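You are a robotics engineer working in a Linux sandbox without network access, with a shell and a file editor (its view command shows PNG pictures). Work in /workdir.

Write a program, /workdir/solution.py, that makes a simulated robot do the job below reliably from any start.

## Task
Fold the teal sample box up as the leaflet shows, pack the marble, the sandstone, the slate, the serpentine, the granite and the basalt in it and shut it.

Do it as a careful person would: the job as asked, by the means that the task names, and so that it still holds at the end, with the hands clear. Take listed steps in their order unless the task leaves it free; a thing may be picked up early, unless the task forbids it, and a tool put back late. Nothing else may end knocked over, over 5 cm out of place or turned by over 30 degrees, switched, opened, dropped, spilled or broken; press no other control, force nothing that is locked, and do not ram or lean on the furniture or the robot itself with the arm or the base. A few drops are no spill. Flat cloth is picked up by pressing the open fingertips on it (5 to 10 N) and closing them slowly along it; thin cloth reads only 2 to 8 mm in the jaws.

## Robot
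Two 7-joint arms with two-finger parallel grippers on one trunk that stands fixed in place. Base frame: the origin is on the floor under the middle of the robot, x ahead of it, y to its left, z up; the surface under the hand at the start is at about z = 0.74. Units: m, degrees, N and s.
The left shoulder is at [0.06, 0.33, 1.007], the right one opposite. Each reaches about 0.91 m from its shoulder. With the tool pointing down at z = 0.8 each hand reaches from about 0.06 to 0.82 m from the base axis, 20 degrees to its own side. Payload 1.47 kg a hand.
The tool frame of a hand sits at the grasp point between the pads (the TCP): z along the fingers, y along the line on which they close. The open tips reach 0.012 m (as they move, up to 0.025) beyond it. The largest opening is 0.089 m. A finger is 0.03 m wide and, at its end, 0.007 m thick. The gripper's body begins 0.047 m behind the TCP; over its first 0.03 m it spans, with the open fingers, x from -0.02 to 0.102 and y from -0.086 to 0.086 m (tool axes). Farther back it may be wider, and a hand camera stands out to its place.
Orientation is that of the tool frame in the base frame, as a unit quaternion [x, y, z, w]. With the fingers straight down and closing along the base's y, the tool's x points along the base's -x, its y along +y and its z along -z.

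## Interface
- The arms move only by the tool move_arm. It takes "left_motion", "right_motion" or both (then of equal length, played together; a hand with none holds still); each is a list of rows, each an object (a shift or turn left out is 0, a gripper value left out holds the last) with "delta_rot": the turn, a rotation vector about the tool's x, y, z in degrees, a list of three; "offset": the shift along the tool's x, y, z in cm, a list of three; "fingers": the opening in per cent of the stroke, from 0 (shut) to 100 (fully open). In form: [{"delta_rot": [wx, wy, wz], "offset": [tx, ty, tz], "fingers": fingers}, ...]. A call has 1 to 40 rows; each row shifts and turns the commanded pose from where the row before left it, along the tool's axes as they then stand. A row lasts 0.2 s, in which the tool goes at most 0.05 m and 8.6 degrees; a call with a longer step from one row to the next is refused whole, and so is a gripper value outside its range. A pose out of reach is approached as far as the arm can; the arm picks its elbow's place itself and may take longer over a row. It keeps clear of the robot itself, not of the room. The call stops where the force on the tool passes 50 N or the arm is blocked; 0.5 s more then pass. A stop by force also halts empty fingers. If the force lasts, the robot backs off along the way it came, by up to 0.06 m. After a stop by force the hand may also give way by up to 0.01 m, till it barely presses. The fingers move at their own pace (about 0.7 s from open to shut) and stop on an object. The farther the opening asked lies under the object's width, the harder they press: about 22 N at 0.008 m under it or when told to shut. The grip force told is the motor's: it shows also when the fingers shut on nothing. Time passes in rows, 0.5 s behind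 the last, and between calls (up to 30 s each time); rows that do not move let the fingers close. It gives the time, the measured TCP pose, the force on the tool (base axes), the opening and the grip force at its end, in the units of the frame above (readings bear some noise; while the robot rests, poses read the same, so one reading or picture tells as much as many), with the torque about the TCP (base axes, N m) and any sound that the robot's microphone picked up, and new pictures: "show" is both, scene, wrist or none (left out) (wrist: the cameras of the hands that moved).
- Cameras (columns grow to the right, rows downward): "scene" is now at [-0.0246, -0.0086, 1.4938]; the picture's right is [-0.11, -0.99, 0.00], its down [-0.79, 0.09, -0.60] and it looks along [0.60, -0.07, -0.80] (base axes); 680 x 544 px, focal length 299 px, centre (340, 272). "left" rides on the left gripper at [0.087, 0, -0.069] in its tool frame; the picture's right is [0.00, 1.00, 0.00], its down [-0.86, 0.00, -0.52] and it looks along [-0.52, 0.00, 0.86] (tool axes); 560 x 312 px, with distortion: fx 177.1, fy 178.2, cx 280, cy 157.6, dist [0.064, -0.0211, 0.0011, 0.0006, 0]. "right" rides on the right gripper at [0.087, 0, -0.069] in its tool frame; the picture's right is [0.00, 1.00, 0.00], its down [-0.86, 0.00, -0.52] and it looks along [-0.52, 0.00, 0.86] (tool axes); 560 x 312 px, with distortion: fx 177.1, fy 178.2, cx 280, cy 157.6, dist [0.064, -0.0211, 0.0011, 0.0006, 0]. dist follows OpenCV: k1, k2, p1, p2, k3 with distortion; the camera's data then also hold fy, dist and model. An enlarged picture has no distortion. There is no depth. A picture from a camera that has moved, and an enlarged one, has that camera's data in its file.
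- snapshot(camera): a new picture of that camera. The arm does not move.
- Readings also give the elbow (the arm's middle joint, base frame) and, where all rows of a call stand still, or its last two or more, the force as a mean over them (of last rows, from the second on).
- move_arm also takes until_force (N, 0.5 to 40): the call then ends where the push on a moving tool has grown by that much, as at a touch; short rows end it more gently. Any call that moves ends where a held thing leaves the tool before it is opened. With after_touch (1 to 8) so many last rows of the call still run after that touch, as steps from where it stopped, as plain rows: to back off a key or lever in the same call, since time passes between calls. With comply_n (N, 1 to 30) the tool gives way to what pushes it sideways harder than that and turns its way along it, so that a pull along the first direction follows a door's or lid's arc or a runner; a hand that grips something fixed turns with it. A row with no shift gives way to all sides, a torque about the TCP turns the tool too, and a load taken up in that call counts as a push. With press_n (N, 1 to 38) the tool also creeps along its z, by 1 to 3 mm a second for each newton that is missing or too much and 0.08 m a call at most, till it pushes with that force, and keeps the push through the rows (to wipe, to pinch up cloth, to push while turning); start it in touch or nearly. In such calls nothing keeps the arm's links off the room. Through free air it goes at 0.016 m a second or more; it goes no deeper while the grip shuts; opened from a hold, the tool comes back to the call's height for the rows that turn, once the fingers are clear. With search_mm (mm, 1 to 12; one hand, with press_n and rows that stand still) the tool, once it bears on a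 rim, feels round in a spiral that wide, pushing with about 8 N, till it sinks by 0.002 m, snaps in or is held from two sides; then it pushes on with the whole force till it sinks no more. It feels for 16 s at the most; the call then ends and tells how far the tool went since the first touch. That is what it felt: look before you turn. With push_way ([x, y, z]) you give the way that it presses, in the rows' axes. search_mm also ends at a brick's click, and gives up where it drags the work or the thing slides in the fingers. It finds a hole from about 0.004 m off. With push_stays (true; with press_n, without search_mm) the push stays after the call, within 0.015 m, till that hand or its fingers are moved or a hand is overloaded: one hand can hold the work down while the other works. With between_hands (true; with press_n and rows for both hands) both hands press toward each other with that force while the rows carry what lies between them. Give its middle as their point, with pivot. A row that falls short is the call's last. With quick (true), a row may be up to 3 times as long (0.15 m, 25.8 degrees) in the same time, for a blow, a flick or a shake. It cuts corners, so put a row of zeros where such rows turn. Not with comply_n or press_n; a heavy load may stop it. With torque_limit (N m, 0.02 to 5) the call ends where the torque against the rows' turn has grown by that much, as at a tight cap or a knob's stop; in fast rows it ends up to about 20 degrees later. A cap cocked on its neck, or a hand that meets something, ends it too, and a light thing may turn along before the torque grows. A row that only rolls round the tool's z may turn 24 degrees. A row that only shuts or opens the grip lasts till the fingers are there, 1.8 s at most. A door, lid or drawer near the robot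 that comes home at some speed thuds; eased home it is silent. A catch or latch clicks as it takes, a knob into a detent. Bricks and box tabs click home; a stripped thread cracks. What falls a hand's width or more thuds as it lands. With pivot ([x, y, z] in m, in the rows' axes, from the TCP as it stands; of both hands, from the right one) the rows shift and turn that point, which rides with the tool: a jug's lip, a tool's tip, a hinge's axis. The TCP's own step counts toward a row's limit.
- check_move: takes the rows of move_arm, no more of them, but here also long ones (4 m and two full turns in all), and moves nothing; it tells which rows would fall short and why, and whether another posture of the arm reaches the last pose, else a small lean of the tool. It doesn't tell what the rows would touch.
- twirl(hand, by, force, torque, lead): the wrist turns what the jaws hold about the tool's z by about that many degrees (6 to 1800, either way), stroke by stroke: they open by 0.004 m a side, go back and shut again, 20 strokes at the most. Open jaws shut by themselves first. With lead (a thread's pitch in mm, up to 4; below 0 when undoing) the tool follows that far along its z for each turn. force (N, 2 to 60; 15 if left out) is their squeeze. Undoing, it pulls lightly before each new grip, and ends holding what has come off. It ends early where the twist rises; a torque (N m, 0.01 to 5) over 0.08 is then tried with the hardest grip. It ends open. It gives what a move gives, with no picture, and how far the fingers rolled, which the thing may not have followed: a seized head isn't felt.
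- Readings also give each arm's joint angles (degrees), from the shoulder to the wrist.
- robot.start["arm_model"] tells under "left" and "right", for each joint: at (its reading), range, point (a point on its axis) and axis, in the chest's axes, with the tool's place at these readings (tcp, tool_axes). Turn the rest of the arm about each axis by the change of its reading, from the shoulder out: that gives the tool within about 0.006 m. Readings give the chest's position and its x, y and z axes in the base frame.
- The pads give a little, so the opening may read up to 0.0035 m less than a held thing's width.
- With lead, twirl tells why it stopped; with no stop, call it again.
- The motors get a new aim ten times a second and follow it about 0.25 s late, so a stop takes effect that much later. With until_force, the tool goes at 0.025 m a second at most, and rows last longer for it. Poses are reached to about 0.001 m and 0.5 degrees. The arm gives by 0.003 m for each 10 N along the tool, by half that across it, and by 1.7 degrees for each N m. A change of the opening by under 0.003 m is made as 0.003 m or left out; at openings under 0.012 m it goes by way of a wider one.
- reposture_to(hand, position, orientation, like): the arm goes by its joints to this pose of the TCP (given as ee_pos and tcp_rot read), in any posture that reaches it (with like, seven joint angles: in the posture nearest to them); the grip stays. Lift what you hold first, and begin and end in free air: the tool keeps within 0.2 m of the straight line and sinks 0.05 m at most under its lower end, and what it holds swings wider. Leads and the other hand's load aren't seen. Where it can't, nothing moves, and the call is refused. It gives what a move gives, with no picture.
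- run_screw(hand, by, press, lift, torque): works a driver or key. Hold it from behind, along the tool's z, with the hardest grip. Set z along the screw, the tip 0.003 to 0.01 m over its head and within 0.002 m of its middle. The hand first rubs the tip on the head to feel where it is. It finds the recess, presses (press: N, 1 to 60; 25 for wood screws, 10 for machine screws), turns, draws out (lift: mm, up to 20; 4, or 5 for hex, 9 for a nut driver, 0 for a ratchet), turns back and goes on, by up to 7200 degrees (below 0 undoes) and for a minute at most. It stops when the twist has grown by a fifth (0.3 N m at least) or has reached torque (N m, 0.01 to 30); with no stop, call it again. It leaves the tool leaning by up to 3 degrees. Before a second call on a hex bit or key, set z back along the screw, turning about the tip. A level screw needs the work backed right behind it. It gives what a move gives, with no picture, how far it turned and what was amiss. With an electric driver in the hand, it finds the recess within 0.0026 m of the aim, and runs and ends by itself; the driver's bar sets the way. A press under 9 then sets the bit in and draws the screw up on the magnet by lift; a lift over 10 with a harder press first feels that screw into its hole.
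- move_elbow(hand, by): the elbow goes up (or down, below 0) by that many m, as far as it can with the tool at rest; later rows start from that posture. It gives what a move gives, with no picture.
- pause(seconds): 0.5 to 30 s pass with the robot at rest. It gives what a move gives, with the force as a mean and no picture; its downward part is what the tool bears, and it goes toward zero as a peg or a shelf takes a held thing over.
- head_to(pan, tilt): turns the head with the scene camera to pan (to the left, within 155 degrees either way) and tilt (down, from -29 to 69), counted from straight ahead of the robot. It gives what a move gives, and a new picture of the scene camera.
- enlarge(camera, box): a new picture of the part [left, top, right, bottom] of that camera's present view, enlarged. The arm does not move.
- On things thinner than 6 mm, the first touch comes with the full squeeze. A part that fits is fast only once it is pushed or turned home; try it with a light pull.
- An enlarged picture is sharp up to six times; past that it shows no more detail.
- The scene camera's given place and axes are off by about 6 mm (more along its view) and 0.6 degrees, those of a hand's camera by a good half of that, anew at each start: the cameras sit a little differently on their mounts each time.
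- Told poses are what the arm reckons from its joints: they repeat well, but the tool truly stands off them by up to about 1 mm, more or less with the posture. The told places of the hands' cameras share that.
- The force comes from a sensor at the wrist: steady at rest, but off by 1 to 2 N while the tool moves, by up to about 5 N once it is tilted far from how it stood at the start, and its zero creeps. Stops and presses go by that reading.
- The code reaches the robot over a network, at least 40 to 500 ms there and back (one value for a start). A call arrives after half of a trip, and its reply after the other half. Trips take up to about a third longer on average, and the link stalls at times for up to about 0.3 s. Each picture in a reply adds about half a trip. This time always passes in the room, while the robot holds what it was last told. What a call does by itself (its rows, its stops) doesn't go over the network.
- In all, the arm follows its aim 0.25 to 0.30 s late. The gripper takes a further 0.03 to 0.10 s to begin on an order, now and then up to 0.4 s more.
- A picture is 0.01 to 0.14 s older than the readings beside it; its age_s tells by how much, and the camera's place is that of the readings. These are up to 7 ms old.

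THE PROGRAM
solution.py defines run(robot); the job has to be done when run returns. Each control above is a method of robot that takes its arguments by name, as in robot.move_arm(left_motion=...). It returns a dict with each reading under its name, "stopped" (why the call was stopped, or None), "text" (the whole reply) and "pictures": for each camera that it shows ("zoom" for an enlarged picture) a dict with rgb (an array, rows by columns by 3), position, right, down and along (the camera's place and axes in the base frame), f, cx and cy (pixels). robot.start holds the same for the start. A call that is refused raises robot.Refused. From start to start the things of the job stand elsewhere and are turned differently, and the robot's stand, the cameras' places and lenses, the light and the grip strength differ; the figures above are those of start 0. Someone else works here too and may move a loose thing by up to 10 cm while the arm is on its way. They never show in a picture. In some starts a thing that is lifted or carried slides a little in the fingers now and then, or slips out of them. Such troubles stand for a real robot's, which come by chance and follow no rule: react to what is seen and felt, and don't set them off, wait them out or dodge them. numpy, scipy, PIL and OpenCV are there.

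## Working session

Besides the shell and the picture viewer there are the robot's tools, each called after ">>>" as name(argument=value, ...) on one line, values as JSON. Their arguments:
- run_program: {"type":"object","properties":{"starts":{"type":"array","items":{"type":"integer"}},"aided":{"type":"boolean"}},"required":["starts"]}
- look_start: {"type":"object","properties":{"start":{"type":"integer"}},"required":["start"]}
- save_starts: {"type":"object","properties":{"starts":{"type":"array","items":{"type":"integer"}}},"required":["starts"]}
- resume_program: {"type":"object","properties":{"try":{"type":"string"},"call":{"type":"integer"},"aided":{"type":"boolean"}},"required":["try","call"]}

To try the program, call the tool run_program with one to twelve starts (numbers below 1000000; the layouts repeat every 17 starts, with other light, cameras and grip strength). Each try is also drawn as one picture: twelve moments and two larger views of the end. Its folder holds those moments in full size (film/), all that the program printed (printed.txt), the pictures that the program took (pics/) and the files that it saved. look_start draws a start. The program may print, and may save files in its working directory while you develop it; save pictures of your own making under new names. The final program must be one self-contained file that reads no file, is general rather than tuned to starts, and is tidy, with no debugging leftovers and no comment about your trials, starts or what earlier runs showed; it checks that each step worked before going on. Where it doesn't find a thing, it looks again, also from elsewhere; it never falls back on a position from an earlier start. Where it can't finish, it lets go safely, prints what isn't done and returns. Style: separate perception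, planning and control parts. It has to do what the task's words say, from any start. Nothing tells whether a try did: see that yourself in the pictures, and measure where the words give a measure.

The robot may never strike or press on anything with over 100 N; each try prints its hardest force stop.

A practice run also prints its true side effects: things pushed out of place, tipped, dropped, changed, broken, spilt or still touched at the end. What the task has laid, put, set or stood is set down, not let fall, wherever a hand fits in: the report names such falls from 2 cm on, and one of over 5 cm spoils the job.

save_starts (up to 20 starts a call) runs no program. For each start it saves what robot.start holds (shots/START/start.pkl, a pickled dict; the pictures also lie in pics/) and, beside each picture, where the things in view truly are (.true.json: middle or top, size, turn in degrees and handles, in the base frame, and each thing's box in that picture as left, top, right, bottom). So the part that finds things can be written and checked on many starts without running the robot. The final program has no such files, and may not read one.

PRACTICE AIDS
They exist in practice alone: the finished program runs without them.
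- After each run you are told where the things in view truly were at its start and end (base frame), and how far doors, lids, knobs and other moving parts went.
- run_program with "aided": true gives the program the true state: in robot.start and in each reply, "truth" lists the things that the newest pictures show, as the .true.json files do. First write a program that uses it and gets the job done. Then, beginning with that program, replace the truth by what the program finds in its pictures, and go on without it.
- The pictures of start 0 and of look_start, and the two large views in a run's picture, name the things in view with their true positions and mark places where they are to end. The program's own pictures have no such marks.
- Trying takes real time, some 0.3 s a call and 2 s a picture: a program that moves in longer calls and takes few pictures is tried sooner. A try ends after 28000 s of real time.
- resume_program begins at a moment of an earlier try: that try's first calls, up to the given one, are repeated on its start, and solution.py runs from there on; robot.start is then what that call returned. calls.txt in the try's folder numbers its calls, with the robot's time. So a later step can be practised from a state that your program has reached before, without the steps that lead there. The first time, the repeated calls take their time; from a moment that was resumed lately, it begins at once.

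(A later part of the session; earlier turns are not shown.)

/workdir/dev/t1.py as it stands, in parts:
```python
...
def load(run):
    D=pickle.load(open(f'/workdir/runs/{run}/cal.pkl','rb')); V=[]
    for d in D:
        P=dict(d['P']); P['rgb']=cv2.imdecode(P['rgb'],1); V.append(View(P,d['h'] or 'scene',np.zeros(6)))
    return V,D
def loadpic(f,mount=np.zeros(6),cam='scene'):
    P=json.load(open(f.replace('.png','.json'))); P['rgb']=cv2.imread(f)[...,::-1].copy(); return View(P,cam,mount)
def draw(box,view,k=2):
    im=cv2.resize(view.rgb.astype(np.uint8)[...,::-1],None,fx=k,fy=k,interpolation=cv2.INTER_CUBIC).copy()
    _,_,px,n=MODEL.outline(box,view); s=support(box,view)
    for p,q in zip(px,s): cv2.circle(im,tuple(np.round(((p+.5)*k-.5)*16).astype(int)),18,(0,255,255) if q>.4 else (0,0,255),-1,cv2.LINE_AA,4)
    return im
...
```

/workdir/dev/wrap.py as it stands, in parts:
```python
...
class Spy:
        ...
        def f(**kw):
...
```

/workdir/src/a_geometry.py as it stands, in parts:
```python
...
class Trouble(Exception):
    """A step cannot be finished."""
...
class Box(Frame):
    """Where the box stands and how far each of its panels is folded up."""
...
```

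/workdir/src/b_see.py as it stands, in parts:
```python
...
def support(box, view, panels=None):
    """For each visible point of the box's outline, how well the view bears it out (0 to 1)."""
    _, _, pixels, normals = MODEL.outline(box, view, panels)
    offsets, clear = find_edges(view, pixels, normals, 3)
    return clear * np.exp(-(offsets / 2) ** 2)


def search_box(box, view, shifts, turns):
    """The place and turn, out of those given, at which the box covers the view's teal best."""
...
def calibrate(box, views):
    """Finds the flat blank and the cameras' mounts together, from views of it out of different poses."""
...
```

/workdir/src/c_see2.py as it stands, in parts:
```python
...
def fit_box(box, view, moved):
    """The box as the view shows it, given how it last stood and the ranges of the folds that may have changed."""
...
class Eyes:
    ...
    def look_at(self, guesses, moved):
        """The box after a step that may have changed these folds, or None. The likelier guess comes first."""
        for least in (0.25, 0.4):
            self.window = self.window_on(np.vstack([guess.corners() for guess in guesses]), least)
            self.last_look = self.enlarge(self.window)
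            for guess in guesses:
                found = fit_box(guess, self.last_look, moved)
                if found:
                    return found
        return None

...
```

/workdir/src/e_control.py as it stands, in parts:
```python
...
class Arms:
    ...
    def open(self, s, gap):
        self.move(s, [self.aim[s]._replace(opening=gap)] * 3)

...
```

```bash
cd /workdir && cat src/f_job.py
```

```text
# ======================================================================================================================
# The job
# ======================================================================================================================


class Job:
    """Each step begins and ends with the hands parked and a look at the box, and is repeated till it has worked."""

    def __init__(self, robot):
        self.arms, self.eyes = Arms(robot), Eyes(robot)
        self.box = self.table = None
        self.loose, self.packed = {}, {}
        self.locked = False
        self.goal = "finding the box and the stones"
        self.level = TABLE_Z + 200

    def do(self):
        self.survey()
        for s in (RIGHT, LEFT):
            self.achieve_fold([HAND[s] + " side"], 86, 82, self.fold_side, s)
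        for s in (LEFT, RIGHT):
            self.achieve_fold([HAND[s] + " front ear"], 93, 84, self.fold_ear, s, FRONT)
        self.achieve_fold(["front wall"], 25, 19, self.crease_front_wall)
        self.achieve("locking the front wall", lambda: self.locked and self.box.folds["front wall"] > 85, self.roll_front_wall,
                     {"front wall": (89.5, 10, 95), "wall top": (85.5, 0, 95), "inner wall": (93.5, 0, 110)})
        self.achieve_place("bringing the back of the box within reach", self.place_within_reach())
        for s in (LEFT, RIGHT):
            self.achieve_fold([HAND[s] + " back ear"], 93, 84, self.fold_ear, s, BACK)
        self.clear_the_lid()
        self.achieve_fold(["back wall"], 39, 30, self.crease_back_wall)
        for name in STONES:
            self.achieve(f"packing the {name}", lambda: name in self.packed, lambda _: self.pack(name), {}, 6)
        self.achieve_place("setting the box straight", closing_place(self.box, self.table))
        self.achieve_fold(["left wing", "right wing"], 61, 45, self.fold_wings, also={"back wall": (45, 25, 70)})
        self.achieve_fold(["tuck flap"], 65, 50, self.fold_tuck_flap, also={"back wall": (45, 25, 70)})
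        self.achieve("lowering the wings into the box", lambda: self.gape() < 50, self.guide_wings,
                     {"back wall": (88.5, 30, 92), "lid": (53, 0, 90), "left wing": (87, 40, 95), "right wing": (87, 40, 95)})
        self.achieve("shutting the lid", lambda: self.gape() < 4, self.shut_lid,
                     {"back wall": (89.8, 80, 92), "lid": (89.5, 30, 96), "tuck flap": (90.5, 50, 100)})
        self.goal = None

    def give_up(self, trouble):
        """Lets go, takes the hands away and tells what is not done."""
        with suppress(Trouble):
            self.arms.back_out()
            self.arms.park(self.level)
        missing = [name for name in STONES if name not in self.packed]
        print(f"Not done: {self.goal} ({trouble}). Not packed: {', '.join(missing) or 'none'}. The box is not shut.")

    # ---- Trying and checking -----------------------------------------------------------------------------------------

    def achieve(self, goal, reached, act, folds, tries=4):
        """Acts till the goal is reached. Folds gives, for the panels that it moves, the fold expected and its range."""
        self.goal = goal
        for attempt in range(tries):
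            if reached():
                return
            self.level = self.box.corners()[:, 2].max() + 30
            expected = self.box.but(folds={name: fold[0] for name, fold in folds.items()})
            guesses = [expected, self.box]
            try:
                act(attempt)
            except Trouble as trouble:
                print(f"While {goal}: {trouble}")
                self.arms.back_out()
                guesses.reverse()
            self.level = max(self.level, expected.corners()[:, 2].max() + 30, self.box.origin[2] + 100)
            self.arms.park(self.level)
            self.look([guess.but(self.box.origin, self.box.yaw) for guess in guesses], {name: fold[1:] for name, fold in folds.items()})
        if not reached():
            raise Trouble(f"{tries} tries failed")

    def achieve_fold(self, names, expected, least, act, *arguments, also=None):
        self.achieve("folding the " + " and the ".join(names), lambda: all(self.box.folds[name] > least for name in names),
                     lambda attempt: act(attempt, *arguments),
                     dict.fromkeys(names, (expected, -15, expected + 25)) | (also or {}))

    def achieve_place(self, goal, place):
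        self.achieve(goal, lambda: np.linalg.norm(self.box.origin - place.origin) < 10 and abs(self.box.yaw - place.yaw) < 3,
                     lambda _: self.slide_box(place), {})

    def look(self, guesses, moved):
        box = self.eyes.look_at(guesses, moved)
        if box is None:
            raise Trouble("the box does not look as it should")
        self.box = box

    def look_for_stones(self):
        names = [name for name in STONES if name not in self.packed]
        self.loose = self.eyes.find_stones(names, self.table, self.box)

    def approach(self, poses):
        """Brings the hands to just short of the box and makes sure that it still stands where it did."""
        self.arms.approach(poses, max(self.level, self.box.origin[2] + 100))
        if self.eyes.box_has_moved(self.box):
            raise Trouble("the box has moved")

    def gape(self):
        return 180 - self.box.folds["back wall"] - self.box.folds["lid"]

    def obstacles(self, leaving_out=()):
        stones = [stone for name, stone in self.loose.items() if name not in leaving_out]
        return np.vstack([self.table.leaflet_points(), stone_points(stones)])

    def survey(self):
        """Finds the blank, learns the cameras' mounts on it, and finds the table and the stones."""
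        for s in HAND:
            self.arms.reposture(s)
        for _ in range(3):
            box = self.eyes.find_blank()
            views = [self.eyes.last_look]
            for s in HAND:
                for pose in calibration_poses(box, s):
                    self.arms.move(s, [pose])
                    views.append(self.eyes.snapshot(HAND[s]))
                self.arms.park(self.level)
            if not self.eyes.box_has_moved(box):
                break
        else:
            raise Trouble("the box keeps moving")
        self.box, self.eyes.mounts = calibrate(box, views)
        self.table = TableMap(self.eyes.snapshot("scene"), self.box)
        self.look([self.box], {})
        self.look_for_stones()

    # ---- Holding and moving the box ----------------------------------------------------------------------------------

    def grip_sides(self, hands, u, w, lean, other=None):
        """Grips the side walls of these hands, and tells their poses. The other hand may come along to a pose."""
        grips = {s: side_grip(self.box, s, u, w, lean) for s in hands}
        self.approach({s: grip[0] for s, grip in grips.items()} | (other or {}))
        self.arms.move_together({s: [grip[1]] for s, grip in grips.items()}, 15)
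        self.arms.move_together({s: grip[2] for s, grip in grips.items()}, 3)
        if not all(1.2 < self.arms.gap(s) < 6 for s in hands):
            raise Trouble("the side wall is not in the fingers")
        return {s: grip[2][-1] for s, grip in grips.items()}

    def let_go(self, hands):
        self.arms.move_together({s: [self.arms.aim[s]._replace(opening=18)] * 3 for s in hands})
        self.arms.trail = []

    def slide_box(self, place):
        box, grips = self.box, self.grip_sides(HAND, 0, 32, 0)
        swing = place.axes @ box.axes.T
        self.arms.move_together({s: [between(grip, grip, 0)] + [
            Pose(box.origin + share * (place.origin - box.origin) + turn(UP, share * (place.yaw - box.yaw)) @ (grip.place - box.origin),
                 turn(UP, share * (place.yaw - box.yaw)) @ grip.axes, 0) for share in np.linspace(0, 1, 9)]
            for s, grip in grips.items()}, 12, 3, holding=True)
        self.box = box.but(place.origin, place.yaw)
        self.let_go(HAND)

    def place_within_reach(self):
        """The box drawn toward the robot over the ground that its front flap has left, as far as the back ears need."""
        for pull in range(0, 101, 5):
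            place = self.box.but(self.box.point(-pull, 0, 0))
            hardest = max(strain(s, pose) for s in HAND for pose in ear_strokes(place, s, BACK, 18)[0])
            if hardest < 0.7 or self.table.margin(floor_corners(place)).min() < 12:
                break
        return place

    # ---- Folding -----------------------------------------------------------------------------------------------------

    def fold_side(self, attempt, s):
        """One hand holds the floor down; the other lifts the side by its edge and bends it far over."""
        arms, box = self.arms, self.box
        u, room = side_place(box, s, self.obstacles())
        self.approach({-s: floor_hold(box, -s, u, 60), s: side_finger(box, s, u, SIDE_EDGE + 5, 60)})
        arms.move_together({-s: [floor_hold(box, -s, u, 9)], s: [side_finger(box, s, u, SIDE_EDGE + 5, 9)]}, 20)
        arms.bear(-s, 22, -UP)
        relieved = arms.aim[-s]._replace(place=arms.aim[-s].place + arms.force(-s) * (0.5, 0.5, 0))
        arms.press(-s, 22, -UP, [between(arms.aim[-s], relieved, min(1, k / 5)) for k in range(1, 8)], push_stays=True)
        arms.move(s, [side_finger(box, s, u, SIDE_EDGE + 5, 4)], 4)
        if not arms.move(s, [side_finger(box, s, u, SIDE_EDGE + 5, -5)], 2, until_force=3):
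            raise Trouble("the finger did not reach the table")
        table, edge = arms.tip(s, box)[2], SIDE_EDGE
        if box.folds[HAND[s] + " side"] < 10:
            edge = self.lift_edge(s, u, table, 11 + attempt)
        up, over, back = side_strokes(box, s, u, edge, table, 155 + 3 * attempt)
        arms.move(s, up, 6)
        arms.move(s, over, 4)
        arms.wait(5 + 2 * attempt)
        arms.move(s, back, 8)
        arms.trail = []
        arms.rise(-s, box.origin[2] + 100)

    def lift_edge(self, s, u, table, newtons):
        """Pushes on the cut edge and carries it up by friction, which leaves it standing off the table. Tells its v."""
        arms, box = self.arms, self.box
        inward = -s * box.axes[:, 1]
        arms.move(s, [side_finger(box, s, u, SIDE_EDGE + 2, table - 0.3)], 2)
        arms.bear(s, newtons, inward, 7)
        edge = s * arms.tip(s, box, -FINGER_HALF)[1]
        if abs(edge - SIDE_EDGE) > 6:
            raise Trouble("the side's edge is not where it was seen")
        arms.aim[s] = side_finger(box, s, u, edge, table)
        arms.press(s, newtons, inward, edge_arc(box, s, u, edge, table))
        arms.aim[s] = arms.aim[s]._replace(place=arms.aim[s].place + 4 * inward)
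        arms.move(s, [side_finger(box, s, u, edge + 8, arms.tip(s, box)[2])], 5)
        arms.resync(s)
        return edge

    def fold_ear(self, attempt, s, end):
        down, sweep, squeeze, away = ear_strokes(self.box, s, end, 18 - 2 * attempt)
        self.grip_sides([-s], 0, 22, 0, {s: down[0]})
        self.arms.move(s, down[1:], 20)
        self.arms.move(s, sweep, 5)
        self.arms.move(s, squeeze, 3)
        self.arms.wait(2.5 + attempt)
        self.arms.move(s, away, 10)
        self.let_go([-s])

    def pitch(self, end, grip, top, seconds, slides):
        """Creases a wall against the table, with the hand and the slide that strain least."""
        def cost(choice):
            s, slide = choice
            path = pitch_path(self.box, side_grip(self.box, s, *grip)[2][-1], end, top, slide)
            return max(awkwardness(s, path, 0, self.obstacles()), 0.5) + slide / 1000

        s, slide = min(itertools.product(HAND, slides), key=cost)
        path = pitch_path(self.box, self.grip_sides([s], *grip)[s], end, top, slide)
        self.arms.move(s, path, 20, 5, holding=True)
        self.arms.wait(seconds)
        self.arms.move(s, path[::-1], 20, 5, holding=True)
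        self.let_go([s])

    def crease_front_wall(self, attempt):
        self.pitch(FRONT, (0, 18, -20), 56 + 4 * attempt, 0.5 + attempt, [0])

    def crease_back_wall(self, attempt):
        self.pitch(BACK, (30, 36, 55), 95, 3 + 2 * attempt, range(0, 121, 20))

    def roll_front_wall(self, attempt):
        """One hand rolls the flap over the ears while the other holds the box; that one then seats the tabs."""
        arms, box = self.arms, self.box
        s = min(HAND, key=lambda hand: max(strain(hand, pose) for stroke in roll_strokes(box, hand) for pose in stroke))
        down, up, over, low = roll_strokes(box, s)
        self.grip_sides([-s], 38, 18, 0, {s: down[0]})
        arms.move(s, down[1:], 20)
        arms.move(s, up, 8)
        arms.move(s, over, 4)
        arms.move(s, low, 3)
        arms.bear(s, 22, -UP)
        self.let_go([-s])
        arms.rise(-s, box.origin[2] + 85)
        arms.clicks = 0
        for _ in range(3):
            self.seat_tabs(-s)
            if arms.clicks:
                self.locked = True
                break
        arms.rise(s, box.origin[2] + 100)

    def seat_tabs(self, s):
        arms = self.arms
        down, squeeze, rock, off, onto = pinch_strokes(self.box, s)
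        arms.move(s, down[:1])
        arms.move(s, down[1:], 10)
        arms.move(s, squeeze, 3)
        arms.move(s, rock, 3, 2)
        if arms.gap(s) > 12.5:
            arms.move(s, rock, 3, 2)
        arms.move(s, off, 3)
        arms.move(s, onto, 20)
        for newtons in (8, 16):
            arms.bear(s, newtons, -UP, 6)
        arms.rise(s, self.box.origin[2] + 85)
        arms.trail = []

    # ---- Packing -----------------------------------------------------------------------------------------------------

    def grip_width(self, name):
        return STONE_SIZE[0] if STONES.index(name) < len(OUTER_SLOTS) else STONE_SIZE[1]

    def clear_the_lid(self):
        """Sets aside the stones that the raised lid would keep the hands from."""
        self.look_for_stones()
        lid = card_points(self.box.but(folds={"back wall": 40}))
        for name in list(self.loose):
            def reachable():
                stone = self.loose.get(name)
                return stone is None or min(best_grip(stone, self.grip_width(name), s, lid)[0] for s in HAND) < 1.1

            self.achieve(f"setting the {name} aside", reachable, lambda _: self.set_aside(name), {})

    def set_aside(self, name):
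        stone, points = self.loose[name], np.vstack([self.obstacles([name]), card_points(self.box)])
        grips = [(best_grip(stone, width, s, points), s, width) for s in HAND for width in stone.size[:2]]
        (_, flip, opening), s, width = min(grips)
        stone = half_turned(stone) if flip else stone
        goal = free_spot(stone, s, self.box, self.table, [other for key, other in self.loose.items() if key != name])
        if goal is None:
            raise Trouble("there is no free place on the table")
        self.loose[name] = self.transfer(name, flip, Transfer(s, width, opening, goal, 0), points)

    def pack(self, _name):
        name = _name
        if name not in self.loose:
            self.look_for_stones()
        if name not in self.loose:
            raise Trouble("it is not to be seen")
        box, stone, width = self.box, self.loose[name], self.grip_width(name)
        card = card_points(box)
        points = np.vstack([self.obstacles([name]), card])
        slots = [slot for slot in OUTER_SLOTS + MIDDLE_SLOTS if slot not in self.packed.values()]
        slots = [slot for slot in slots if slot in OUTER_SLOTS] or slots[:1]
        options = []
        for s in HAND:
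            cost, flip, opening = best_grip(stone, width, s, points)
            for slot in slots:
                for goal in (slot_stone(box, slot), half_turned(slot_stone(box, slot))):
                    effort = max(cost, strain(s, stone_pose(goal, width, 6, 0)))
                    liking = effort + 0.3 * (s * slot[1] < 0) + 0.3 * (s * box.local(stone.origin)[1] < 0) - slot[0] / 1000
                    options.append((liking, effort, flip, slot, Transfer(s, width, opening, goal, LAST_SLIDE * (slot == MIDDLE_SLOTS[-1]))))
        _, effort, flip, slot, transfer = min(options, key=lambda option: option[0])
        if effort > 1.5:
            self.set_aside(name)
        else:
            self.transfer(name, flip, transfer, points)
            self.packed[name] = slot

    def transfer(self, name, flip, plan, points):
        """Picks the stone up, sets it down at the goal, and tells how it lies there."""
        arms, (s, width, opening, goal, slide) = self.arms, plan
        stone = self.loose.pop(name)
        arms.approach({s: stone_pose(half_turned(stone) if flip else stone, width, 45, opening)}, self.level)
        stone = self.eyes.check_stone(s, stone)
        if stone is None:
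            raise Trouble("it is no longer where it was seen")
        stone = half_turned(stone) if flip else stone
        arms.move(s, [stone_pose(stone, width, 28, opening)], 15)
        if arms.move(s, [stone_pose(stone, width, 6, opening)], 8, until_force=8):
            raise Trouble("the fingers came down on something")
        squeeze = width - 12
        arms.open(s, squeeze)
        self.check_grip(s, width)

        def over_goal(w, back=0):
            pose = stone_pose(goal, width, w, squeeze)
            return pose._replace(place=pose.place + back * self.box.axes[:, 0])

        path = carry_path(s, arms.aim[s], over_goal(6, slide), self.box, width, points)
        arms.move(s, path[:1], 20, holding=True)
        arms.move(s, path[1:], 35, holding=True)
        self.check_grip(s, width)
        arms.move(s, [over_goal(14, slide)], 15, holding=True)
        if slide:
            arms.move(s, [over_goal(9, slide), over_goal(9)], 3, holding=True)
        arms.move(s, [over_goal(3)], 2, holding=True, until_force=4)
        arms.open(s, width + 3.5)
        arms.trail = []
        arms.move(s, [raised(arms.aim[s], 25)], 10)
        arms.move(s, [stone_pose(goal, width, 58, opening)], 20)
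        placed = self.eyes.check_stone(s, goal) or self.eyes.check_stone(s, half_turned(goal))
        if placed is None:
            raise Trouble("it does not lie where it was put")
        return placed

    def check_grip(self, s, width):
        if abs(self.arms.gap(s) - width) > 5:
            raise Trouble("the stone is not in the fingers")

    # ---- Shutting ----------------------------------------------------------------------------------------------------

    def play(self, strokes, index, *arguments, **options):
        self.arms.move_together({s: stroke[index] for s, stroke in strokes.items()}, *arguments, **options)

    def crease_flaps(self, strokes, seconds):
        """Raises the lid by its flaps, grips them and bends them over."""
        self.approach({s: stroke[0][0] for s, stroke in strokes.items()})
        self.play(strokes, 0, 20)
        self.play(strokes, 1, 12)
        self.play(strokes, 2, 5)
        if not all(1.2 < self.arms.gap(s) < 6 for s in strokes):
            raise Trouble("the flap is not in the fingers")
        self.play(strokes, 3)
        self.arms.wait(seconds)
        self.play(strokes, 4)

    def fold_wings(self, attempt):
        self.crease_flaps({s: wing_strokes(self.box, s, 108) for s in HAND}, 3 + 2 * attempt)

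    def fold_tuck_flap(self, attempt):
        self.crease_flaps({RIGHT: tuck_strokes(self.box, RIGHT, 118)}, 3 + 2 * attempt)

    def guide_wings(self, attempt):
        strokes = {s: guide_strokes(self.box, s) for s in HAND}
        self.approach({s: stroke[0][0] for s, stroke in strokes.items()})
        self.play(strokes, 0, 20)
        self.play(strokes, 1, 15)
        self.play(strokes, 2, 8)
        self.arms.wait(3 + 2 * attempt)
        self.play(strokes, 3, 8)

    def shut_lid(self, _):
        """One hand backs the box while the other tucks the flap in and presses the lid down."""
        arms, stop = self.arms, backstop(self.box, LEFT)
        down, fold, press = shut_strokes(self.box, RIGHT)
        self.approach({LEFT: stop[0]})
        arms.move(LEFT, stop[1:2], 20)
        arms.move(LEFT, stop[2:], 5)
        arms.approach({RIGHT: down[0]}, self.level)
        arms.move(RIGHT, down[1:], 20)
        arms.move(RIGHT, fold, 4, 4)
        arms.move(RIGHT, press, 4, 4)
        arms.wait(2)
        arms.rise(RIGHT, self.level)
        arms.move(LEFT, stop[1::-1], 20)


def run(robot):
    job = Job(robot)
    try:
        job.do()
    except Trouble as trouble:
        job.give_up(trouble)
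```

>>> run_program(starts=[0], aided=true)

```text
start 0: the program ran to its end; ended at 785 s after 308 calls; force stops 0; side effects: none; picture: runs/050_start0/film.png
truly, at the start (base frame, m): teal sample box middle [0.529, -0.088, 0.741], turned -84.0 degrees; marble middle [0.521, 0.16, 0.75], turned -40.0 degrees; teal sample box inside top [0.531, -0.088, 0.743], turned -84.0 degrees; sandstone middle [0.584, -0.371, 0.75], turned -15.0 degrees; slate middle [0.697, -0.277, 0.75], turned 101.0 degrees; serpentine middle [0.545, 0.295, 0.75], turned 49.0 degrees; granite middle [0.441, 0.14, 0.75], turned 69.0 degrees; basalt middle [0.435, -0.288, 0.75], turned -105.0 degrees; teal sample box left front ear middle [0.422, 0.038, 0.741], turned to -0.0 degrees (shut 90.0, open 0.0); teal sample box left side middle [0.514, 0.048, 0.741], turned to 0.0 degrees (shut 90.0, open 0.0); teal sample box right side middle [0.545, -0.224, 0.741], turned to 0.0 degrees (shut 90.0, open 0.0); teal sample box right back ear middle [0.636, -0.214, 0.741], turned to 0.0 degrees (shut 90.0, open 0.0); teal sample box right front ear middle [0.453, -0.234, 0.741], turned to -0.0 degrees (shut 90.0, open 0.0); teal sample box left back ear middle [0.605, 0.059, 0.741], turned to 0.0 degrees (shut 90.0, open 0.0); teal sample box front wall middle [0.438, -0.098, 0.741], turned to -0.0 degrees (shut 90.0, open 0.0); teal sample box wall top middle [0.409, -0.102, 0.741], turned to -0.0 degrees (shut 90.0, open 0.0)
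truly, at the end (base frame, m): teal sample box middle [0.558, -0.084, 0.741], turned -80.0 degrees; marble middle [0.521, 0.16, 0.75], turned -40.0 degrees; teal sample box inside top [0.559, -0.084, 0.743], turned -80.0 degrees; sandstone middle [0.584, -0.371, 0.75], turned -15.0 degrees; slate middle [0.683, -0.305, 0.75], turned 101.0 degrees; serpentine middle [0.545, 0.295, 0.75], turned 49.0 degrees; granite middle [0.441, 0.14, 0.75], turned 69.0 degrees; basalt middle [0.435, -0.288, 0.75], turned -105.0 degrees; teal sample box right front ear middle [0.509, -0.177, 0.768], turned to 89.6 degrees (shut 90.0, open 0.0); teal sample box right side middle [0.576, -0.195, 0.767], turned to 89.0 degrees (shut 90.0, open 0.0); teal sample box wall top middle [0.495, -0.095, 0.793], turned to 84.6 degrees (shut 90.0, open 0.0)
truly, parts that move: teal sample box left front ear turns from 90 (shut) to 0 (open) degrees: -0 at the start, -27.9 to 162.1 on the way, 89.6 at the end; teal sample box left side turns from 90 (shut) to 0 (open) degrees: 0 at the start, 0 to 146.9 on the way, 89.7 at the end; teal sample box right side turns from 90 (shut) to 0 (open) degrees: 0 at the start, 0 to 146.7 on the way, 89 at the end; teal sample box right back ear turns from 90 (shut) to 0 (open) degrees: 0 at the start, -27.9 to 0 on the way, -12.4 at the end; teal sample box right front ear turns from 90 (shut) to 0 (open) degrees: -0 at the start, -27.9 to 151.8 on the way, 89.6 at the end; teal sample box left back ear turns from 90 (shut) to 0 (open) degrees: 0 at the start, -27.9 to 0.1 on the way, -11.9 at the end; teal sample box front wall turns from 90 (shut) to 0 (open) degrees: -0 at the start, -16.9 to 91 on the way, 89.5 at the end; teal sample box wall top turns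 from 90 (shut) to 0 (open) degrees: -0 at the start, -0 to 97.4 on the way, 84.6 at the end
Not done: locking the front wall (4 tries failed). Not packed: marble, sandstone, slate, serpentine, granite, basalt. The box is not shut.
```

```bash
cd /workdir && cut -c1-230 runs/050_start0/log.txt | head -150
```

```text
[25] LOOK (529.4,-87.5,735.9,6.6) sup0.93 err[0.4 0.5] 0.6 tilt0 bw=5 lid=-4 lbe=3 rs=6/0
[27] STONES marb[1.  1.7]1 sand[ 4.3 -2.3]-0 slat[ 7. -2.]0 serp[0.7 2. ]-0 gran[0.7 1. ]-0 basa[ 3.  -1.4]0
[27] == folding the right side (26s)
[28] move approach | l14 [ 0.  44.8 59.5] F[-0.2  0.   0.1] g0.0 | r14 [   0.1 -183.    60.4] F[-0.3 -0.1 -0.2] g0.0
[30] move fold_side | l3 [ 0.1 44.8  8.9] F[-0.4 -0.1  0.5] g0.0 | r3 [  -0.3 -183.4   10. ] F[-0.2  0.   0. ] g0.0
[31] move bear | l8 [ 2.3 43.5  8.1] F[-7.8  7.2 24. ] g0.0
[32] move fold_side | l7 [ 2.3 43.6  8.3] F[ 0.3 -1.  20.1] g0.0
[33] move fold_side | r2 [   0.1 -183.5    5.4] F[-0.3 -0.2 -0.1] g0.0
[34] move fold_side | r5 [  -0.5 -183.4    4. ] F[-0.4 -0.1  0. ] g0.0 STOP stopped in row 3 (right hand): the force on the tool changed by as much as was asked; the commanded pose now l
[35] move lift_edge | r2 [   0.6 -180.4    4.3] F[-0.6 -0.9  1.4] g0.0
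[36] move bear | r7 [   0.3 -178.7    4.1] F[ -0.5 -10.8   2.3] g0.0
[37] move lift_edge | r16 [  -0.  -169.5   32.6] F[ -1.9 -10.    1.7] g0.0
[38] move lift_edge | r5 [   1.  -183.5   31.7] F[-0.4  0.  -0.1] g0.0
[39] move fold_side | r25 [   0.4 -130.2   43.1] F[ 0.8 -2.7  0.4] g0.0
[40] move fold_side | r13 [ -0.5 -95.7  29.8] F[-6.8 -8.8 11.2] g0.0
[41] paus wait
[42] move fold_side | r11 [  -0.6 -155.6   42. ] F[-0.4 -0.3 -0.2] g0.0
[43] move rise | l3 [-2.4 48.4 83.4] F[-0.3  0.6 -0.4] g0.0
[44] move park | l1 [-2.6 48.1 99.5] F[-0.3  0.5  0.1] g0.0
[45] move park | r2 [  -1.2 -155.1  100.2] F[-0.7  0.1 -0.3] g0.0
[46] move park | l13 [-103.9  572.9  240.9] F[-0.1  0.3  0.3] g0.0
[48] move park | r11 [-212.6 -359.7  239.4] F[-0.3 -0.2 -0.4] g0.0
[50] LOOK (530.3,-86.6,735.9,6.6) sup0.90 err[-0.7  0.4] 0.6 tilt0 bw=5 lid=-4 lbe=4 rs=84/86 rfe=2/-12 rbe=2
[50] == folding the left side (62s)
[51] move approach | l14 [ -0.  183.1  60.5] F[-0.2  0.1  0.3] g0.0 | r14 [  0.3 -45.3  60.6] F[-0.5  0.1 -0.2] g0.0
[53] move fold_side | l3 [ -0.2 183.1   8.9] F[-0.3  0.1  0.3] g0.0 | r3 [  0.5 -45.3  10.3] F[-1.3 -0.2  3.2] g0.0
[54] move bear | r8 [  1.9 -44.9   9.4] F[-8.6 -0.7 20.9] g0.0
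[55] move fold_side | r7 [  2.  -44.9   9.4] F[-4.1 -0.3 22.6] g0.0
[56] move fold_side | l2 [ -0.4 183.5   4.5] F[-0.3  0.2  0.3] g0.0
[57] move fold_side | l5 [ -1.  183.5   3.1] F[-0.3 -0.1  0.3] g0.0 STOP stopped in row 3 (left hand): the force on the tool changed by as much as was asked; the commanded pose now li
[58] move lift_edge | l2 [  1.4 180.4   3. ] F[-0.1  0.7  0.3] g0.0
[59] move bear | l7 [  1.4 177.6   3. ] F[-2.1 11.   6.1] g0.0
[60] move lift_edge | l16 [  1.5 169.1  30.2] F[-0.1  9.9  1.9] g0.0
[61] move lift_edge | l5 [ -0.6 182.3  31.4] F[-0.4  0.3  0.3] g0.0
[62] move fold_side | l25 [  0.6 129.6  41.9] F[0.2 3.  1.4] g0.0
[63] move fold_side | l13 [ 0.1 94.7 27.9] F[-6.1 11.5 12. ] g0.0
[64] paus wait
[65] move fold_side | l11 [ -0.7 155.6  41.5] F[-0.6  0.3  0.3] g0.0
[66] move rise | r3 [ -2.4 -46.2  84.8] F[-0.2  0.2 -0.3] g0.0
[67] move park | l2 [ -0.7 155.7  99.5] F[-0.4  0.2 -0.2] g0.0
[68] move park | r1 [ -2.3 -46.5  99.5] F[-0.3  0.1 -0.4] g0.0
[69] move park | l13 [-103.4  571.4  240.1] F[-0.4  0.2  0.3] g0.0
[71] move park | r11 [-211.5 -362.2  239.2] F[-0.5 -0.3 -0.2] g0.0
[73] LOOK (533.1,-88.1,735.9,6.2) sup0.82 err[-0.9  0.9] 0.2 tilt0 bw=5 lid=-5 ls=86 lbe=3 rs=84/85 rfe=3/-12 rbe=2
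[73] == folding the left front ear (96s)
[74] move approach | l11 [-108.3  154.4   70.4] F[-0.6  0.3  0.5] g0.0 | r11 [   0.3 -116.2   70.2] F[-0.5 -0.5 -0.1] g43.7
[76] move grip_sides | r4 [  -0.  -115.8   22.1] F[-0.4 -0.4 -0.3] g43.7
[77] move grip_sides | r4 [   0.3 -111.2   22.3] F[-0.5 -0.6  1.8] g2.9
[78] move fold_ear | l3 [-108.4  153.7   23.8] F[-0.2 -0.2  0.5] g0.0
[79] move fold_ear | l33 [-46.4 102.5  12.6] F[-16.1  15.6  17.7] g30.4
[80] move fold_ear | l5 [-36.6 104.6  13.3] F[-13.   10.7  14.8] g17.3
[81] paus wait
[82] move fold_ear | l15 [-89.4  97.1  84.9] F[-0.5  0.4  0.2] g55.6
[83] move let_go | r3 [   2.2 -112.6   23.9] F[-0.1 -0.4  0.1] g18.0
[84] move park | l1 [-88.7  97.7 102.3] F[-0.3  0.2  0.3] g55.6
[85] move park | r2 [  -0.5 -111.3   99.5] F[-0.1 -0.4 -0.3] g18.0
[86] move park | l12 [-111.6  572.8  238.7] F[-0.3  0.2  0.3] g0.0
[88] move park | r8 [-214.7 -360.7  238.9] F[-1.1 -0.5  0.1] g0.0
[90] LOOK (535.5,-88.5,735.9,6.0) sup0.79 err[0.5 0.5] 0.0 tilt2 bw=5 lid=-5 ls=86 lfe=35 lbe=3 rs=83/86 rfe=3/-12
[91] move approach | l11 [-109.7  153.2   69.9] F[-0.6  0.4  0. ] g0.0 | r11 [   0.1 -116.1   70.2] F[-0.  -0.3  0.1] g43.9
[93] move grip_sides | r4 [  -0.  -115.8   22.1] F[-0.  -0.3  0.2] g43.9
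[94] move grip_sides | r4 [   0.9 -111.3   22.1] F[ 0.1 -0.3  1.5] g2.9
[95] move fold_ear | l3 [-109.1  153.2   24.2] F[-0.4  0.1  0.3] g0.0
[96] move fold_ear | l33 [-42.7 100.1   7.9] F[-1.2  0.6  1. ] g32.4 STOP stopped in row 33 (left hand): the held thing left the tool; the commanded pose is now the measured one
[97] move fold_ear | l1 [-42.7 100.1   7.9] F[-0.9  0.1  0.2] g32.4
[98] move fold_ear | l5 [-34.4 105.7   7.8] F[-2.5  2.8  1.1] g15.6
[99] paus wait
[100] move fold_ear | l15 [-89.1  97.5  85.4] F[-0.4  0.3  0.2] g56.9
[101] move let_go | r3 [   0.4 -111.9   21.1] F[ 0.1 -0.4  0. ] g18.0
[102] move park | l1 [-89.6  98.  102.4] F[-0.4  0.3  0.2] g56.9
[103] move park | r2 [   0.6 -111.6   99.7] F[ 0.1 -0.3  0.2] g18.0
[104] move park | l12 [-115.9  572.8  239.1] F[-0.3 -0.1 -0.1] g0.0
[106] move park | r8 [-216.9 -358.9  239.7] F[ 0.3 -0.5  0.1] g0.0
[108] LOOK (536.4,-88.5,735.9,5.7) sup0.85 err[-0.6  0.5] -0.3 tilt1 bw=6 lid=-6 ls=85 lfe=102 lbe=3 rs=83/86 rfe=3/-12
[108] == folding the right front ear (156s)
[109] move approach | l12 [ -0.  115.8  69. ] F[-0.3  0.3  0.1] g43.7 | r12 [-109.  -153.1   69.6] F[-0.2 -0.3  0.1] g0.0
[111] move grip_sides | l4 [ -0.7 115.8  21.6] F[-0.2  0.5  0.3] g43.7
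[112] move grip_sides | l4 [ -0.3 111.3  22. ] F[0.1 0.3 1.1] g2.9
[113] move fold_ear | r3 [-109.5 -153.5   24. ] F[-1.2 -0.7  1.7] g0.0
[114] move fold_ear | r33 [-43.6 -99.3   7.6] F[-1.2 -0.4  0.5] g31.6 STOP stopped in row 33 (right hand): the held thing left the tool; the commanded pose is now the measured one
[115] move fold_ear | r1 [-43.4 -99.4   7.9] F[-2.1 -0.3  0.6] g31.9
[116] move fold_ear | r5 [ -34.6 -104.6    7.7] F[-2.7 -2.5  1.3] g18.7
[117] paus wait
[118] move fold_ear | r15 [-89.3 -97.5  84.9] F[-0.1 -0.6 -0.2] g56.4
[119] move let_go | l3 [  1.  111.8  21.1] F[-0.3  0.3  0.1] g18.0
[120] move park | l2 [  0.4 111.6  99.1] F[-0.5  0.2  0.4] g18.0
[121] move park | r1 [-89.1 -96.6 102.8] F[-0.3 -0.6 -0.1] g56.4
[122] move park | l12 [-128.6  570.1  238.9] F[-0.5  0.3  0.2] g0.0
[124] move park | r8 [-212.5 -360.9  239.4] F[ 0.2 -0.6  0. ] g0.0
[126] LOOK (540.0,-88.1,735.9,6.8) sup0.85 err[-0.   0.9] -0.2 tilt1 fw=2 bw=6 lid=-6 ls=85 lfe=101 lbe=3 rs=83/86 rfe=93/88 rbe=-10
[126] == folding the front wall (183s)
[127] move approach | l13 [  0.3 116.4  70.6] F[-0.5  0.3  0.2] g43.9
[129] move grip_sides | l4 [ -0.4 116.7  18.7] F[-0.6  0.3  0.3] g43.9
[130] move grip_sides | l4 [  0.6 111.6  19. ] F[-1.1  0.9  2.1] g2.9
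[131] move pitch | l23 [-43.1 111.2  68. ] F[0.8 0.3 2.8] g2.9
[132] paus wait
[133] move pitch | l23 [  1.  111.6  21.6] F[-1.3  1.1  3.9] g2.9
[134] move let_go | l3 [  0.8 111.5  20.9] F[-0.4  0.6  0.4] g18.0
[135] move park | l2 [ -0.2 111.8  99.7] F[-0.4  0.2  0. ] g18.0
[136] move park | l12 [-112.6  575.1  240.1] F[-0.1  0.1  0.1] g0.0
[138] LOOK (540.8,-88.2,735.9,6.8) sup0.89 err[-0.2  0.8] -0.2 tilt0 fw=26 bw=6 lid=-6 ls=85 lfe=97 lbe=2 rs=84/86 rfe=91/87 rbe=-13
[138] == locking the front wall (204s)
[139] move approach | l13 [ 38.4 116.1  69.2] F[-0.3  0.3  0.1] g43.9 | r13 [-192.1  -15.2   74.3] F[-0.3 -0.4  0.1] g0.0
[141] move grip_sides | l4 [ 38.2 116.   17.8] F[-0.2  0.   0.5] g43.9
[142] move grip_sides | l4 [ 38.  111.7  18. ] F[-0.4  0.1  0.4] g2.9
[143] move roll_front_wall | r3 [-192.7  -15.    27.4] F[-0.3 -0.4  0. ] g0.0
[144] move roll_front_wall | r18 [-85.4 -15.1  87.8] F[-1.9 -0.8  0.7] g0.0
[145] move roll_front_wall | r40 [-22.3 -14.1  58. ] F[-4.6 -1.1 15.5] g0.0
[146] move roll_front_wall | r10 [-31.8 -14.6  33.1] F[3.6 0.5 7.6] g0.0
[147] move roll_front_wall | r8 [-19.9 -14.5  14.7] F[ 1.9 -0.2  3. ] g0.0
[148] move bear | r8 [-19.7 -14.7  10.2] F[-5.5 -1.8 21.4] g0.0
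[149] move let_go | l3 [ 37.5 111.7  17.8] F[-0.3  0.4  0.3] g18.0
[150] move rise | l2 [ 38.1 111.7  83.4] F[-0.4  0.2  0.3] g18.0
[151] move seat_tabs | l12 [-51.   78.5  79.9] F[-0.1  0.5  0. ] g52.0
[152] move seat_tabs | l8 [-49.6  78.3   5.8] F[-0.7  0.1  0.9] g52.0
[153] move seat_tabs | l21 [-59.4  78.9   6. ] F[-1.3  2.9  2.2] g17.3
[154] move seat_tabs | l22 [-60.   78.6   6.5] F[-5.7  3.9  2. ] g10.8
[155] move seat_tabs | l7 [-62.   78.6   6.8] F[-0.1  0.3  0.3] g19.9
[156] move seat_tabs | l7 [-62.   78.1  57.7] F[-0.8  0.7  2.8] g0.0
[157] move bear | l6 [-61.4  77.9  56.9] F[-2.   2.6  7.9] g0.0 ## heard: click, click
[158] move bear | l6 [-60.8  77.8  56.9] F[-3.5  5.3 15.8] g0.0
[159] move rise | l1 [-61.8  77.9  76. ] F[-0.2  0.2  0.5] g0.0
[160] move rise | r2 [-21.9 -15.3  87.8] F[ 0.1 -0.3  0.2] g0.0
[161] move park | l1 [-61.8  78.1 100.3] F[-0.4  0.1  0.4] g0.0
[162] move park | r1 [-22.2 -15.   99.4] F[-0.2 -0.9 -0.2] g0.0
[163] move park | l13 [-112.4  576.9  239.6] F[-0.4  0.6  0.3] g0.0
[165] move park | r11 [-223.8 -358.1  239.4] F[ 0.  -0.7 -0.4] g0.0
[167] LOOK (543.4,-90.2,735.9,6.7) sup0.81 err[-0.6 -1.2] 0.7 tilt0 fw=58 wt=90/81 iw=90 bw=6 lid=-6 ls=86 lfe=97 lbe=2 rs=89 rfe=91 rbe=-13
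[168] move approach | l13 [ 37.5 116.3  69.5] F[-0.5  0.2  0.1] g43.7 | r13 [-192.5  -15.    73.9] F[ 0.1 -0.4  0.1] g0.0
[170] move grip_sides | l4 [ 38.4 116.2  18. ] F[-0.4  0.   0.6] g43.7
[171] move grip_sides | l4 [ 38.1 111.4  18.8] F[-0.8  0.4  2.8] g3.2
[172] move roll_front_wall | r2 [-192.   -15.4   34.6] F[-0.1 -0.6  0.1] g0.0
[173] move roll_front_wall | r19 [-85.1 -15.1  88.1] F[ 0.  -0.6  0.4] g0.0
[174] move roll_front_wall | r40 [-26.4 -14.6  47.3] F[ 0.2 -0.7  0.2] g0.0
[175] move roll_front_wall | r10 [-37.5 -14.3  26.2] F[ 0.  -0.5  0.1] g0.0
[176] move roll_front_wall | r8 [-23.9 -15.2  11.2] F[ 0.  -0.6  0.5] g0.0
[177] move bear | r8 [-23.2 -15.   10.4] F[-9.7 -3.1 21.5] g0.0
[178] move let_go | l3 [ 38.  112.1  17.7] F[-0.4  0.3  0.5] g18.0
[179] move rise | l2 [ 37.9 111.5  83.6] F[-0.2  0.6  0.7] g18.0
[180] move seat_tabs | l12 [-50.7  78.9  80.4] F[-0.1  0.4  0.7] g52.0
[181] move seat_tabs | l8 [-49.8  78.    6.1] F[-0.3  0.6  0.4] g52.0
[182] move seat_tabs | l21 [-57.6  78.3   6.2] F[ 2.5 -0.5  0.6] g9.6
[183] move seat_tabs | l22 [-59.3  78.6   6.1] F[-1.7  2.9  2.3] g9.2
[184] move seat_tabs | l7 [-61.5  77.9   7.1] F[-0.3  0.3  0.4] g19.9
[185] move seat_tabs | l7 [-62.1  77.7  57.4] F[-0.3  0.3  1. ] g0.0
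[186] move bear | l6 [-62.   77.8  56.8] F[-2.3  2.6  7.5] g0.0
[187] move bear | l6 [-60.8  77.8  56.4] F[-3.8  5.4 15.5] g0.0
[188] move rise | l1 [-62.5  77.6  75.8] F[-0.2  0.3  0.6] g0.0
[189] move seat_tabs | l1 [-50.9  78.4  80.2] F[-0.5  0.2  0.4] g52.4
[190] move seat_tabs | l8 [-49.8  78.7   6.3] F[-0.4  0.1  0.7] g52.4
```

```bash
cd /workdir && cat dev/t1.py dev/t3.py dev/mont.py && ls runs/050_start0/ runs/050_start0/pics | head -80 && head -30 runs/050_start0/calls.txt | cut -c1-150
```

```text
import pickle,time,sys,json
exec(open('/workdir/src/a_geometry.py').read()); exec(open('/workdir/src/b_see.py').read()); exec(open('/workdir/src/c_see2.py').read())
np.set_printoptions(precision=2,suppress=True,linewidth=200)
def load(run):
    D=pickle.load(open(f'/workdir/runs/{run}/cal.pkl','rb')); V=[]
    for d in D:
        P=dict(d['P']); P['rgb']=cv2.imdecode(P['rgb'],1); V.append(View(P,d['h'] or 'scene',np.zeros(6)))
    return V,D
def loadpic(f,mount=np.zeros(6),cam='scene'):
    P=json.load(open(f.replace('.png','.json'))); P['rgb']=cv2.imread(f)[...,::-1].copy(); return View(P,cam,mount)
def draw(box,view,k=2):
    im=cv2.resize(view.rgb.astype(np.uint8)[...,::-1],None,fx=k,fy=k,interpolation=cv2.INTER_CUBIC).copy()
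    _,_,px,n=MODEL.outline(box,view); s=support(box,view)
    for p,q in zip(px,s): cv2.circle(im,tuple(np.round(((p+.5)*k-.5)*16).astype(int)),18,(0,255,255) if q>.4 else (0,0,255),-1,cv2.LINE_AA,4)
    return im
if __name__=="__main__":
  for run in sys.argv[1:]:
    V,D=load(run); t=time.time()
    b=Box([520,0,740],0); b=search_box(b,V[0],np.arange(-200,201,10.),np.arange(-40,41,4.)); print(b.origin,b.yaw,time.time()-t)
    b,_=adjust(lambda v:b.but([v[0],v[1],740],v[2]),[*b.origin[:2],b.yaw],[30,30,5],[V[1]],(14,8,4,2)); print(b.origin,b.yaw,time.time()-t)
    b,m=calibrate(b,[V[1]]+V[4:],dict(scene=0,left=0,right=0)); print(b.origin,b.yaw,m,time.time()-t)
    T={x['name']:x for x in D[0]['truth']}['teal sample box']; print('truth',T['centre'],T['yaw']+90)
    print([round(float(support(b,v).mean()),2) for v in [V[1]]+V[4:]])
    cv2.imwrite('/workdir/v/a.png',draw(b,V[1]))
exec(open('/workdir/dev/t1.py').read().split('if __name__')[0])
def truepose(D):
    T={}
    for d in D:
        for x in d['truth'] or []: T[x['name']]=x
    M={'left side':(-.4,137),'right side':(-.4,-137),'back wall':(92,0),'front wall':(-92,0),'left front ear':(-93.3,138),'right front ear':(-93.3,-138),'left back ear':(92.5,138),'right back ear':(92.5,-138),'':(0,0)}
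    A=[];B=[]
    for k,m in M.items():
        n=('teal sample box '+k).strip()
        if n in T: A.append(m); B.append(np.array(T[n]['centre'][:2])*1000)
    A=np.array(A,float);B=np.array(B); a=A-A.mean(0); b=B-B.mean(0); y=np.arctan2(np.sum(a[:,0]*b[:,1]-a[:,1]*b[:,0]),np.sum(a*b))
    return B.mean(0)-turn(UP,np.degrees(y))[:2,:2]@A.mean(0),np.degrees(y),len(A)
for run in sys.argv[1:]:
    V,D=load(run); t=time.time(); c,y,n=truepose(D)
    b=Box([520,0,740],0); b=search_box(b,V[0],np.arange(-200,201,10.),np.arange(-40,41,4.))
    b,_=adjust(lambda v:b.but([v[0],v[1],740],v[2]),[*b.origin[:2],b.yaw],[30,30,5],[V[1]],(14,8,4,2))
    for sel in ([4,5,6,7,8,9],[4,5,6],[7,8,9],[4,6,7,9]):
        b2,m=calibrate(b,[V[1]]+[V[i] for i in sel]); print(run,sel,b2.origin-[*c,740],round(b2.yaw-y,2),n,m if len(sel)==6 else '')
import sys
from PIL import Image, ImageDraw
fs=sys.argv[2:]; cols=int(sys.argv[1]); w=min(680,1500//cols); h=int(w*0.8)
W=Image.new('RGB',(cols*w,((len(fs)+cols-1)//cols)*h))
for i,f in enumerate(fs):
    im=Image.open(f).convert('RGB'); im.thumbnail((w,h),Image.LANCZOS); ImageDraw.Draw(im).text((3,3),f.split('/')[-1],fill=(255,0,0)); W.paste(im,((i%cols)*w,(i//cols)*h))
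W.save('/workdir/v/m.png')
runs/050_start0/:
calls.txt
film
film.png
log.txt
look108.pkl
look126.pkl
look138.pkl
look167.pkl
look214.pkl
look25.pkl
look261.pkl
look308.pkl
look50.pkl
look73.pkl
look90.pkl
pics
printed.txt
solution.py
state108.pkl
state126.pkl
state138.pkl
state27.pkl
state50.pkl
state73.pkl

runs/050_start0/pics:
000_left.json
000_left.png
000_right.json
000_right.png
000_scene.json
000_scene.png
004_scene.json
004_scene.png
005_zoom.json
005_zoom.png
008_left.json
008_left.png
010_left.json
010_left.png
013_left.json
013_left.png
019_right.json
019_right.png
022_right.json
022_right.png
025_right.json
025_right.png
030_zoom.json
030_zoom.png
031_scene.json
031_scene.png
032_zoom.json
032_zoom.png
033_zoom.json
033_zoom.png
034_zoom.json
034_zoom.png
037_zoom.json
037_zoom.png
065_zoom.json
065_zoom.png
068_zoom.json
068_zoom.png
095_zoom.json
095_zoom.png
097_zoom.json
097_zoom.png
116_zoom.json
116_zoom.png
118_zoom.json
118_zoom.png
137_zoom.json
137_zoom.png
140_zoom.json
140_zoom.png
158_zoom.json
158_zoom.png
161_zoom.json
1 3.6 s reposture_to
2 7.3 s reposture_to
3 7.7 s snapshot
4 9.7 s enlarge
5 13.3 s move_arm
6 13.6 s snapshot
7 17.1 s move_arm
8 17.4 s snapshot
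9 21.3 s move_arm
10 21.6 s snapshot
11 22.9 s move_arm
12 26.4 s move_arm
13 28.0 s reposture_to
14 31.3 s move_arm
15 31.6 s snapshot
16 35.0 s move_arm
17 35.4 s snapshot
18 39.1 s move_arm
19 39.4 s snapshot
20 40.6 s move_arm
21 44.8 s move_arm
22 46.2 s reposture_to
23 46.5 s enlarge
24 47.6 s snapshot
25 48.1 s enlarge
26 48.6 s enlarge
27 49.6 s enlarge
28 54.5 s move_arm
29 54.8 s enlarge
30 56.5 s move_arm
```

```bash
cd /workdir && cat runs/050_start0/pics/008_left.json; echo; cat > dev/t5.py <<'E'
exec(open('/workdir/dev/t1.py').read().split('if __name__')[0])
import glob
run=sys.argv[1]; P=sorted(glob.glob(f'/workdir/runs/{run}/pics/*.png'))[3:]
V=[loadpic(f,cam=('scene' if 'left' not in f and 'right' not in f else f[:-4].split('_')[-1])) for f in P[:8]]
g=search_box(Box((530,0,740),0),V[0],np.arange(-270,271,10.),np.arange(-60,61,4.)); print(g.origin,g.yaw)
b=fit_box(g,V[1],{}); print(b.origin,b.yaw,{k:round(v,1) for k,v in b.folds.items()})
for bb in (b,Box(b.origin,b.yaw)):
    b2,m=calibrate(bb,V[1:]); print(b2.origin,b2.yaw,m,[round(float(support(b2,v).mean()),2) for v in V[1:]])
E
python3 dev/t5.py 050_start0
```

```text
{"position": [0.5465, 0.0679, 1.0486], "right": [1.0, 0.0023, 0.0012], "down": [0.0014, -0.8568, 0.5156], "along": [0.0022, -0.5156, -0.8568], "f": 177.1, "cx": 280.0, "cy": 157.6, "fy": 178.2, "dist": [0.064, -0.0211, 0.0011, 0.0006, 0], "model": "radial", "age_s": 0.024}
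[ 530. -100.  740.] 8.0
[527.18 -93.62 740.  ] 6.344972819101012 {'floor': 0.0, 'front wall': np.float64(0.6), 'wall top': np.float64(0.4), 'inner wall': np.float64(0.3), 'back wall': np.float64(3.3), 'lid': np.float64(-1.9), 'tuck flap': np.float64(-1.8), 'left side': np.float64(-0.1), 'left front ear': np.float64(0.7), 'left back ear': np.float64(2.9), 'left wing': np.float64(-1.5), 'right side': np.float64(8.1), 'right front ear': np.float64(0.1), 'right back ear': np.float64(1.2), 'right wing': np.float64(2.0)}
[529.62 -87.41 735.88] 6.564832187914306 {'left': array([-0.53,  0.67, -1.95, -0.02,  0.01,  0.15]), 'right': array([-0.35,  0.65,  6.05, -0.18,  0.15,  0.04]), 'scene': array([-1.6 ,  5.85,  8.1 ,  0.27, -0.31, -0.02])} [0.9, 0.87, 0.85, 0.89, 0.88, 0.93, 0.89]
[529.87 -87.12 739.69] 6.507615728449507 {'left': array([-1.15,  0.1 , -2.38, -0.15,  0.06,  0.22]), 'right': array([-0.39, -0.09,  5.07, -0.33,  0.1 ,  0.09]), 'scene': array([-0.03, -2.45,  8.23, -0.2 , -0.42,  0.14])} [0.98, 0.92, 0.93, 0.93, 0.89, 0.96, 0.93]
```

```bash
cd /workdir && python3 - <<'E'
import re
p='src/c_see2.py'; s=open(p).read()
s=s.replace("""            if found:
                return found
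        raise Trouble("the flat box""","""            if found:
                return Box(found.origin, found.yaw)
        raise Trouble("the flat box""")
open(p,'w').write(s)
E
cat > dev/t6.py <<'E'
"""t6.py run N... : replay looks"""
exec(open('/workdir/dev/t1.py').read().split('if __name__')[0])
import glob,os
def picmap(run):
    calls=[l.split() for l in open(f'/workdir/runs/{run}/calls.txt')]
    z=[int(c[0]) for c in calls if len(c)>3 and c[3]=='enlarge']; P=sorted(glob.glob(f'/workdir/runs/{run}/pics/*_zoom.png'),key=lambda f:int(os.path.basename(f).split('_')[0]))
    return dict(zip(z[::-1],P[::-1]))
def short(b,T):
    o=f"({b.origin[0]:.1f},{b.origin[1]:.1f},{b.yaw:.1f})"
    for k,v in b.folds.items():
        tr=T.get(k,{}).get('now')
        if abs(v)>2 or abs(tr or 0)>2: o+=f" {''.join(w[0] for w in k.split()) if ' ' in k else k}={v:.0f}"+(f"/{tr:.0f}" if tr is not None and abs(tr-v)>1.5 else "")
    return o
def getlook(run,n):
    m,G,moved,T=pickle.load(open(f'/workdir/runs/{run}/look{n}.pkl','rb'))
    return loadpic(picmap(run)[int(n)],m['scene']),[Box(*g) for g in G],moved,T
if __name__=="__main__":
    run=sys.argv[1]; ims=[]
    for n in sys.argv[2:]:
        v,G,moved,T=getlook(run,n); t=time.time()
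        for g in G:
            b=fit_box(g,v,moved)
            if b: break
        print(n,b and short(b,T),b and round(float(support(b,v).mean()),2),round(time.time()-t,1))
        ims.append(draw(b or G[0],v,1.5 if len(sys.argv)<5 else 1))
    cv2.imwrite('/workdir/v/a.png',np.hstack(ims))
E
python3 dev/t6.py 050_start0 167
```

```text
167 (543.4,-90.2,6.7) fw=58 wt=90/81 iw=90 bw=6 lid=-6 ls=86 lfe=97 lbe=2 rs=89 rfe=91 rbe=-13 0.81 0.7
```

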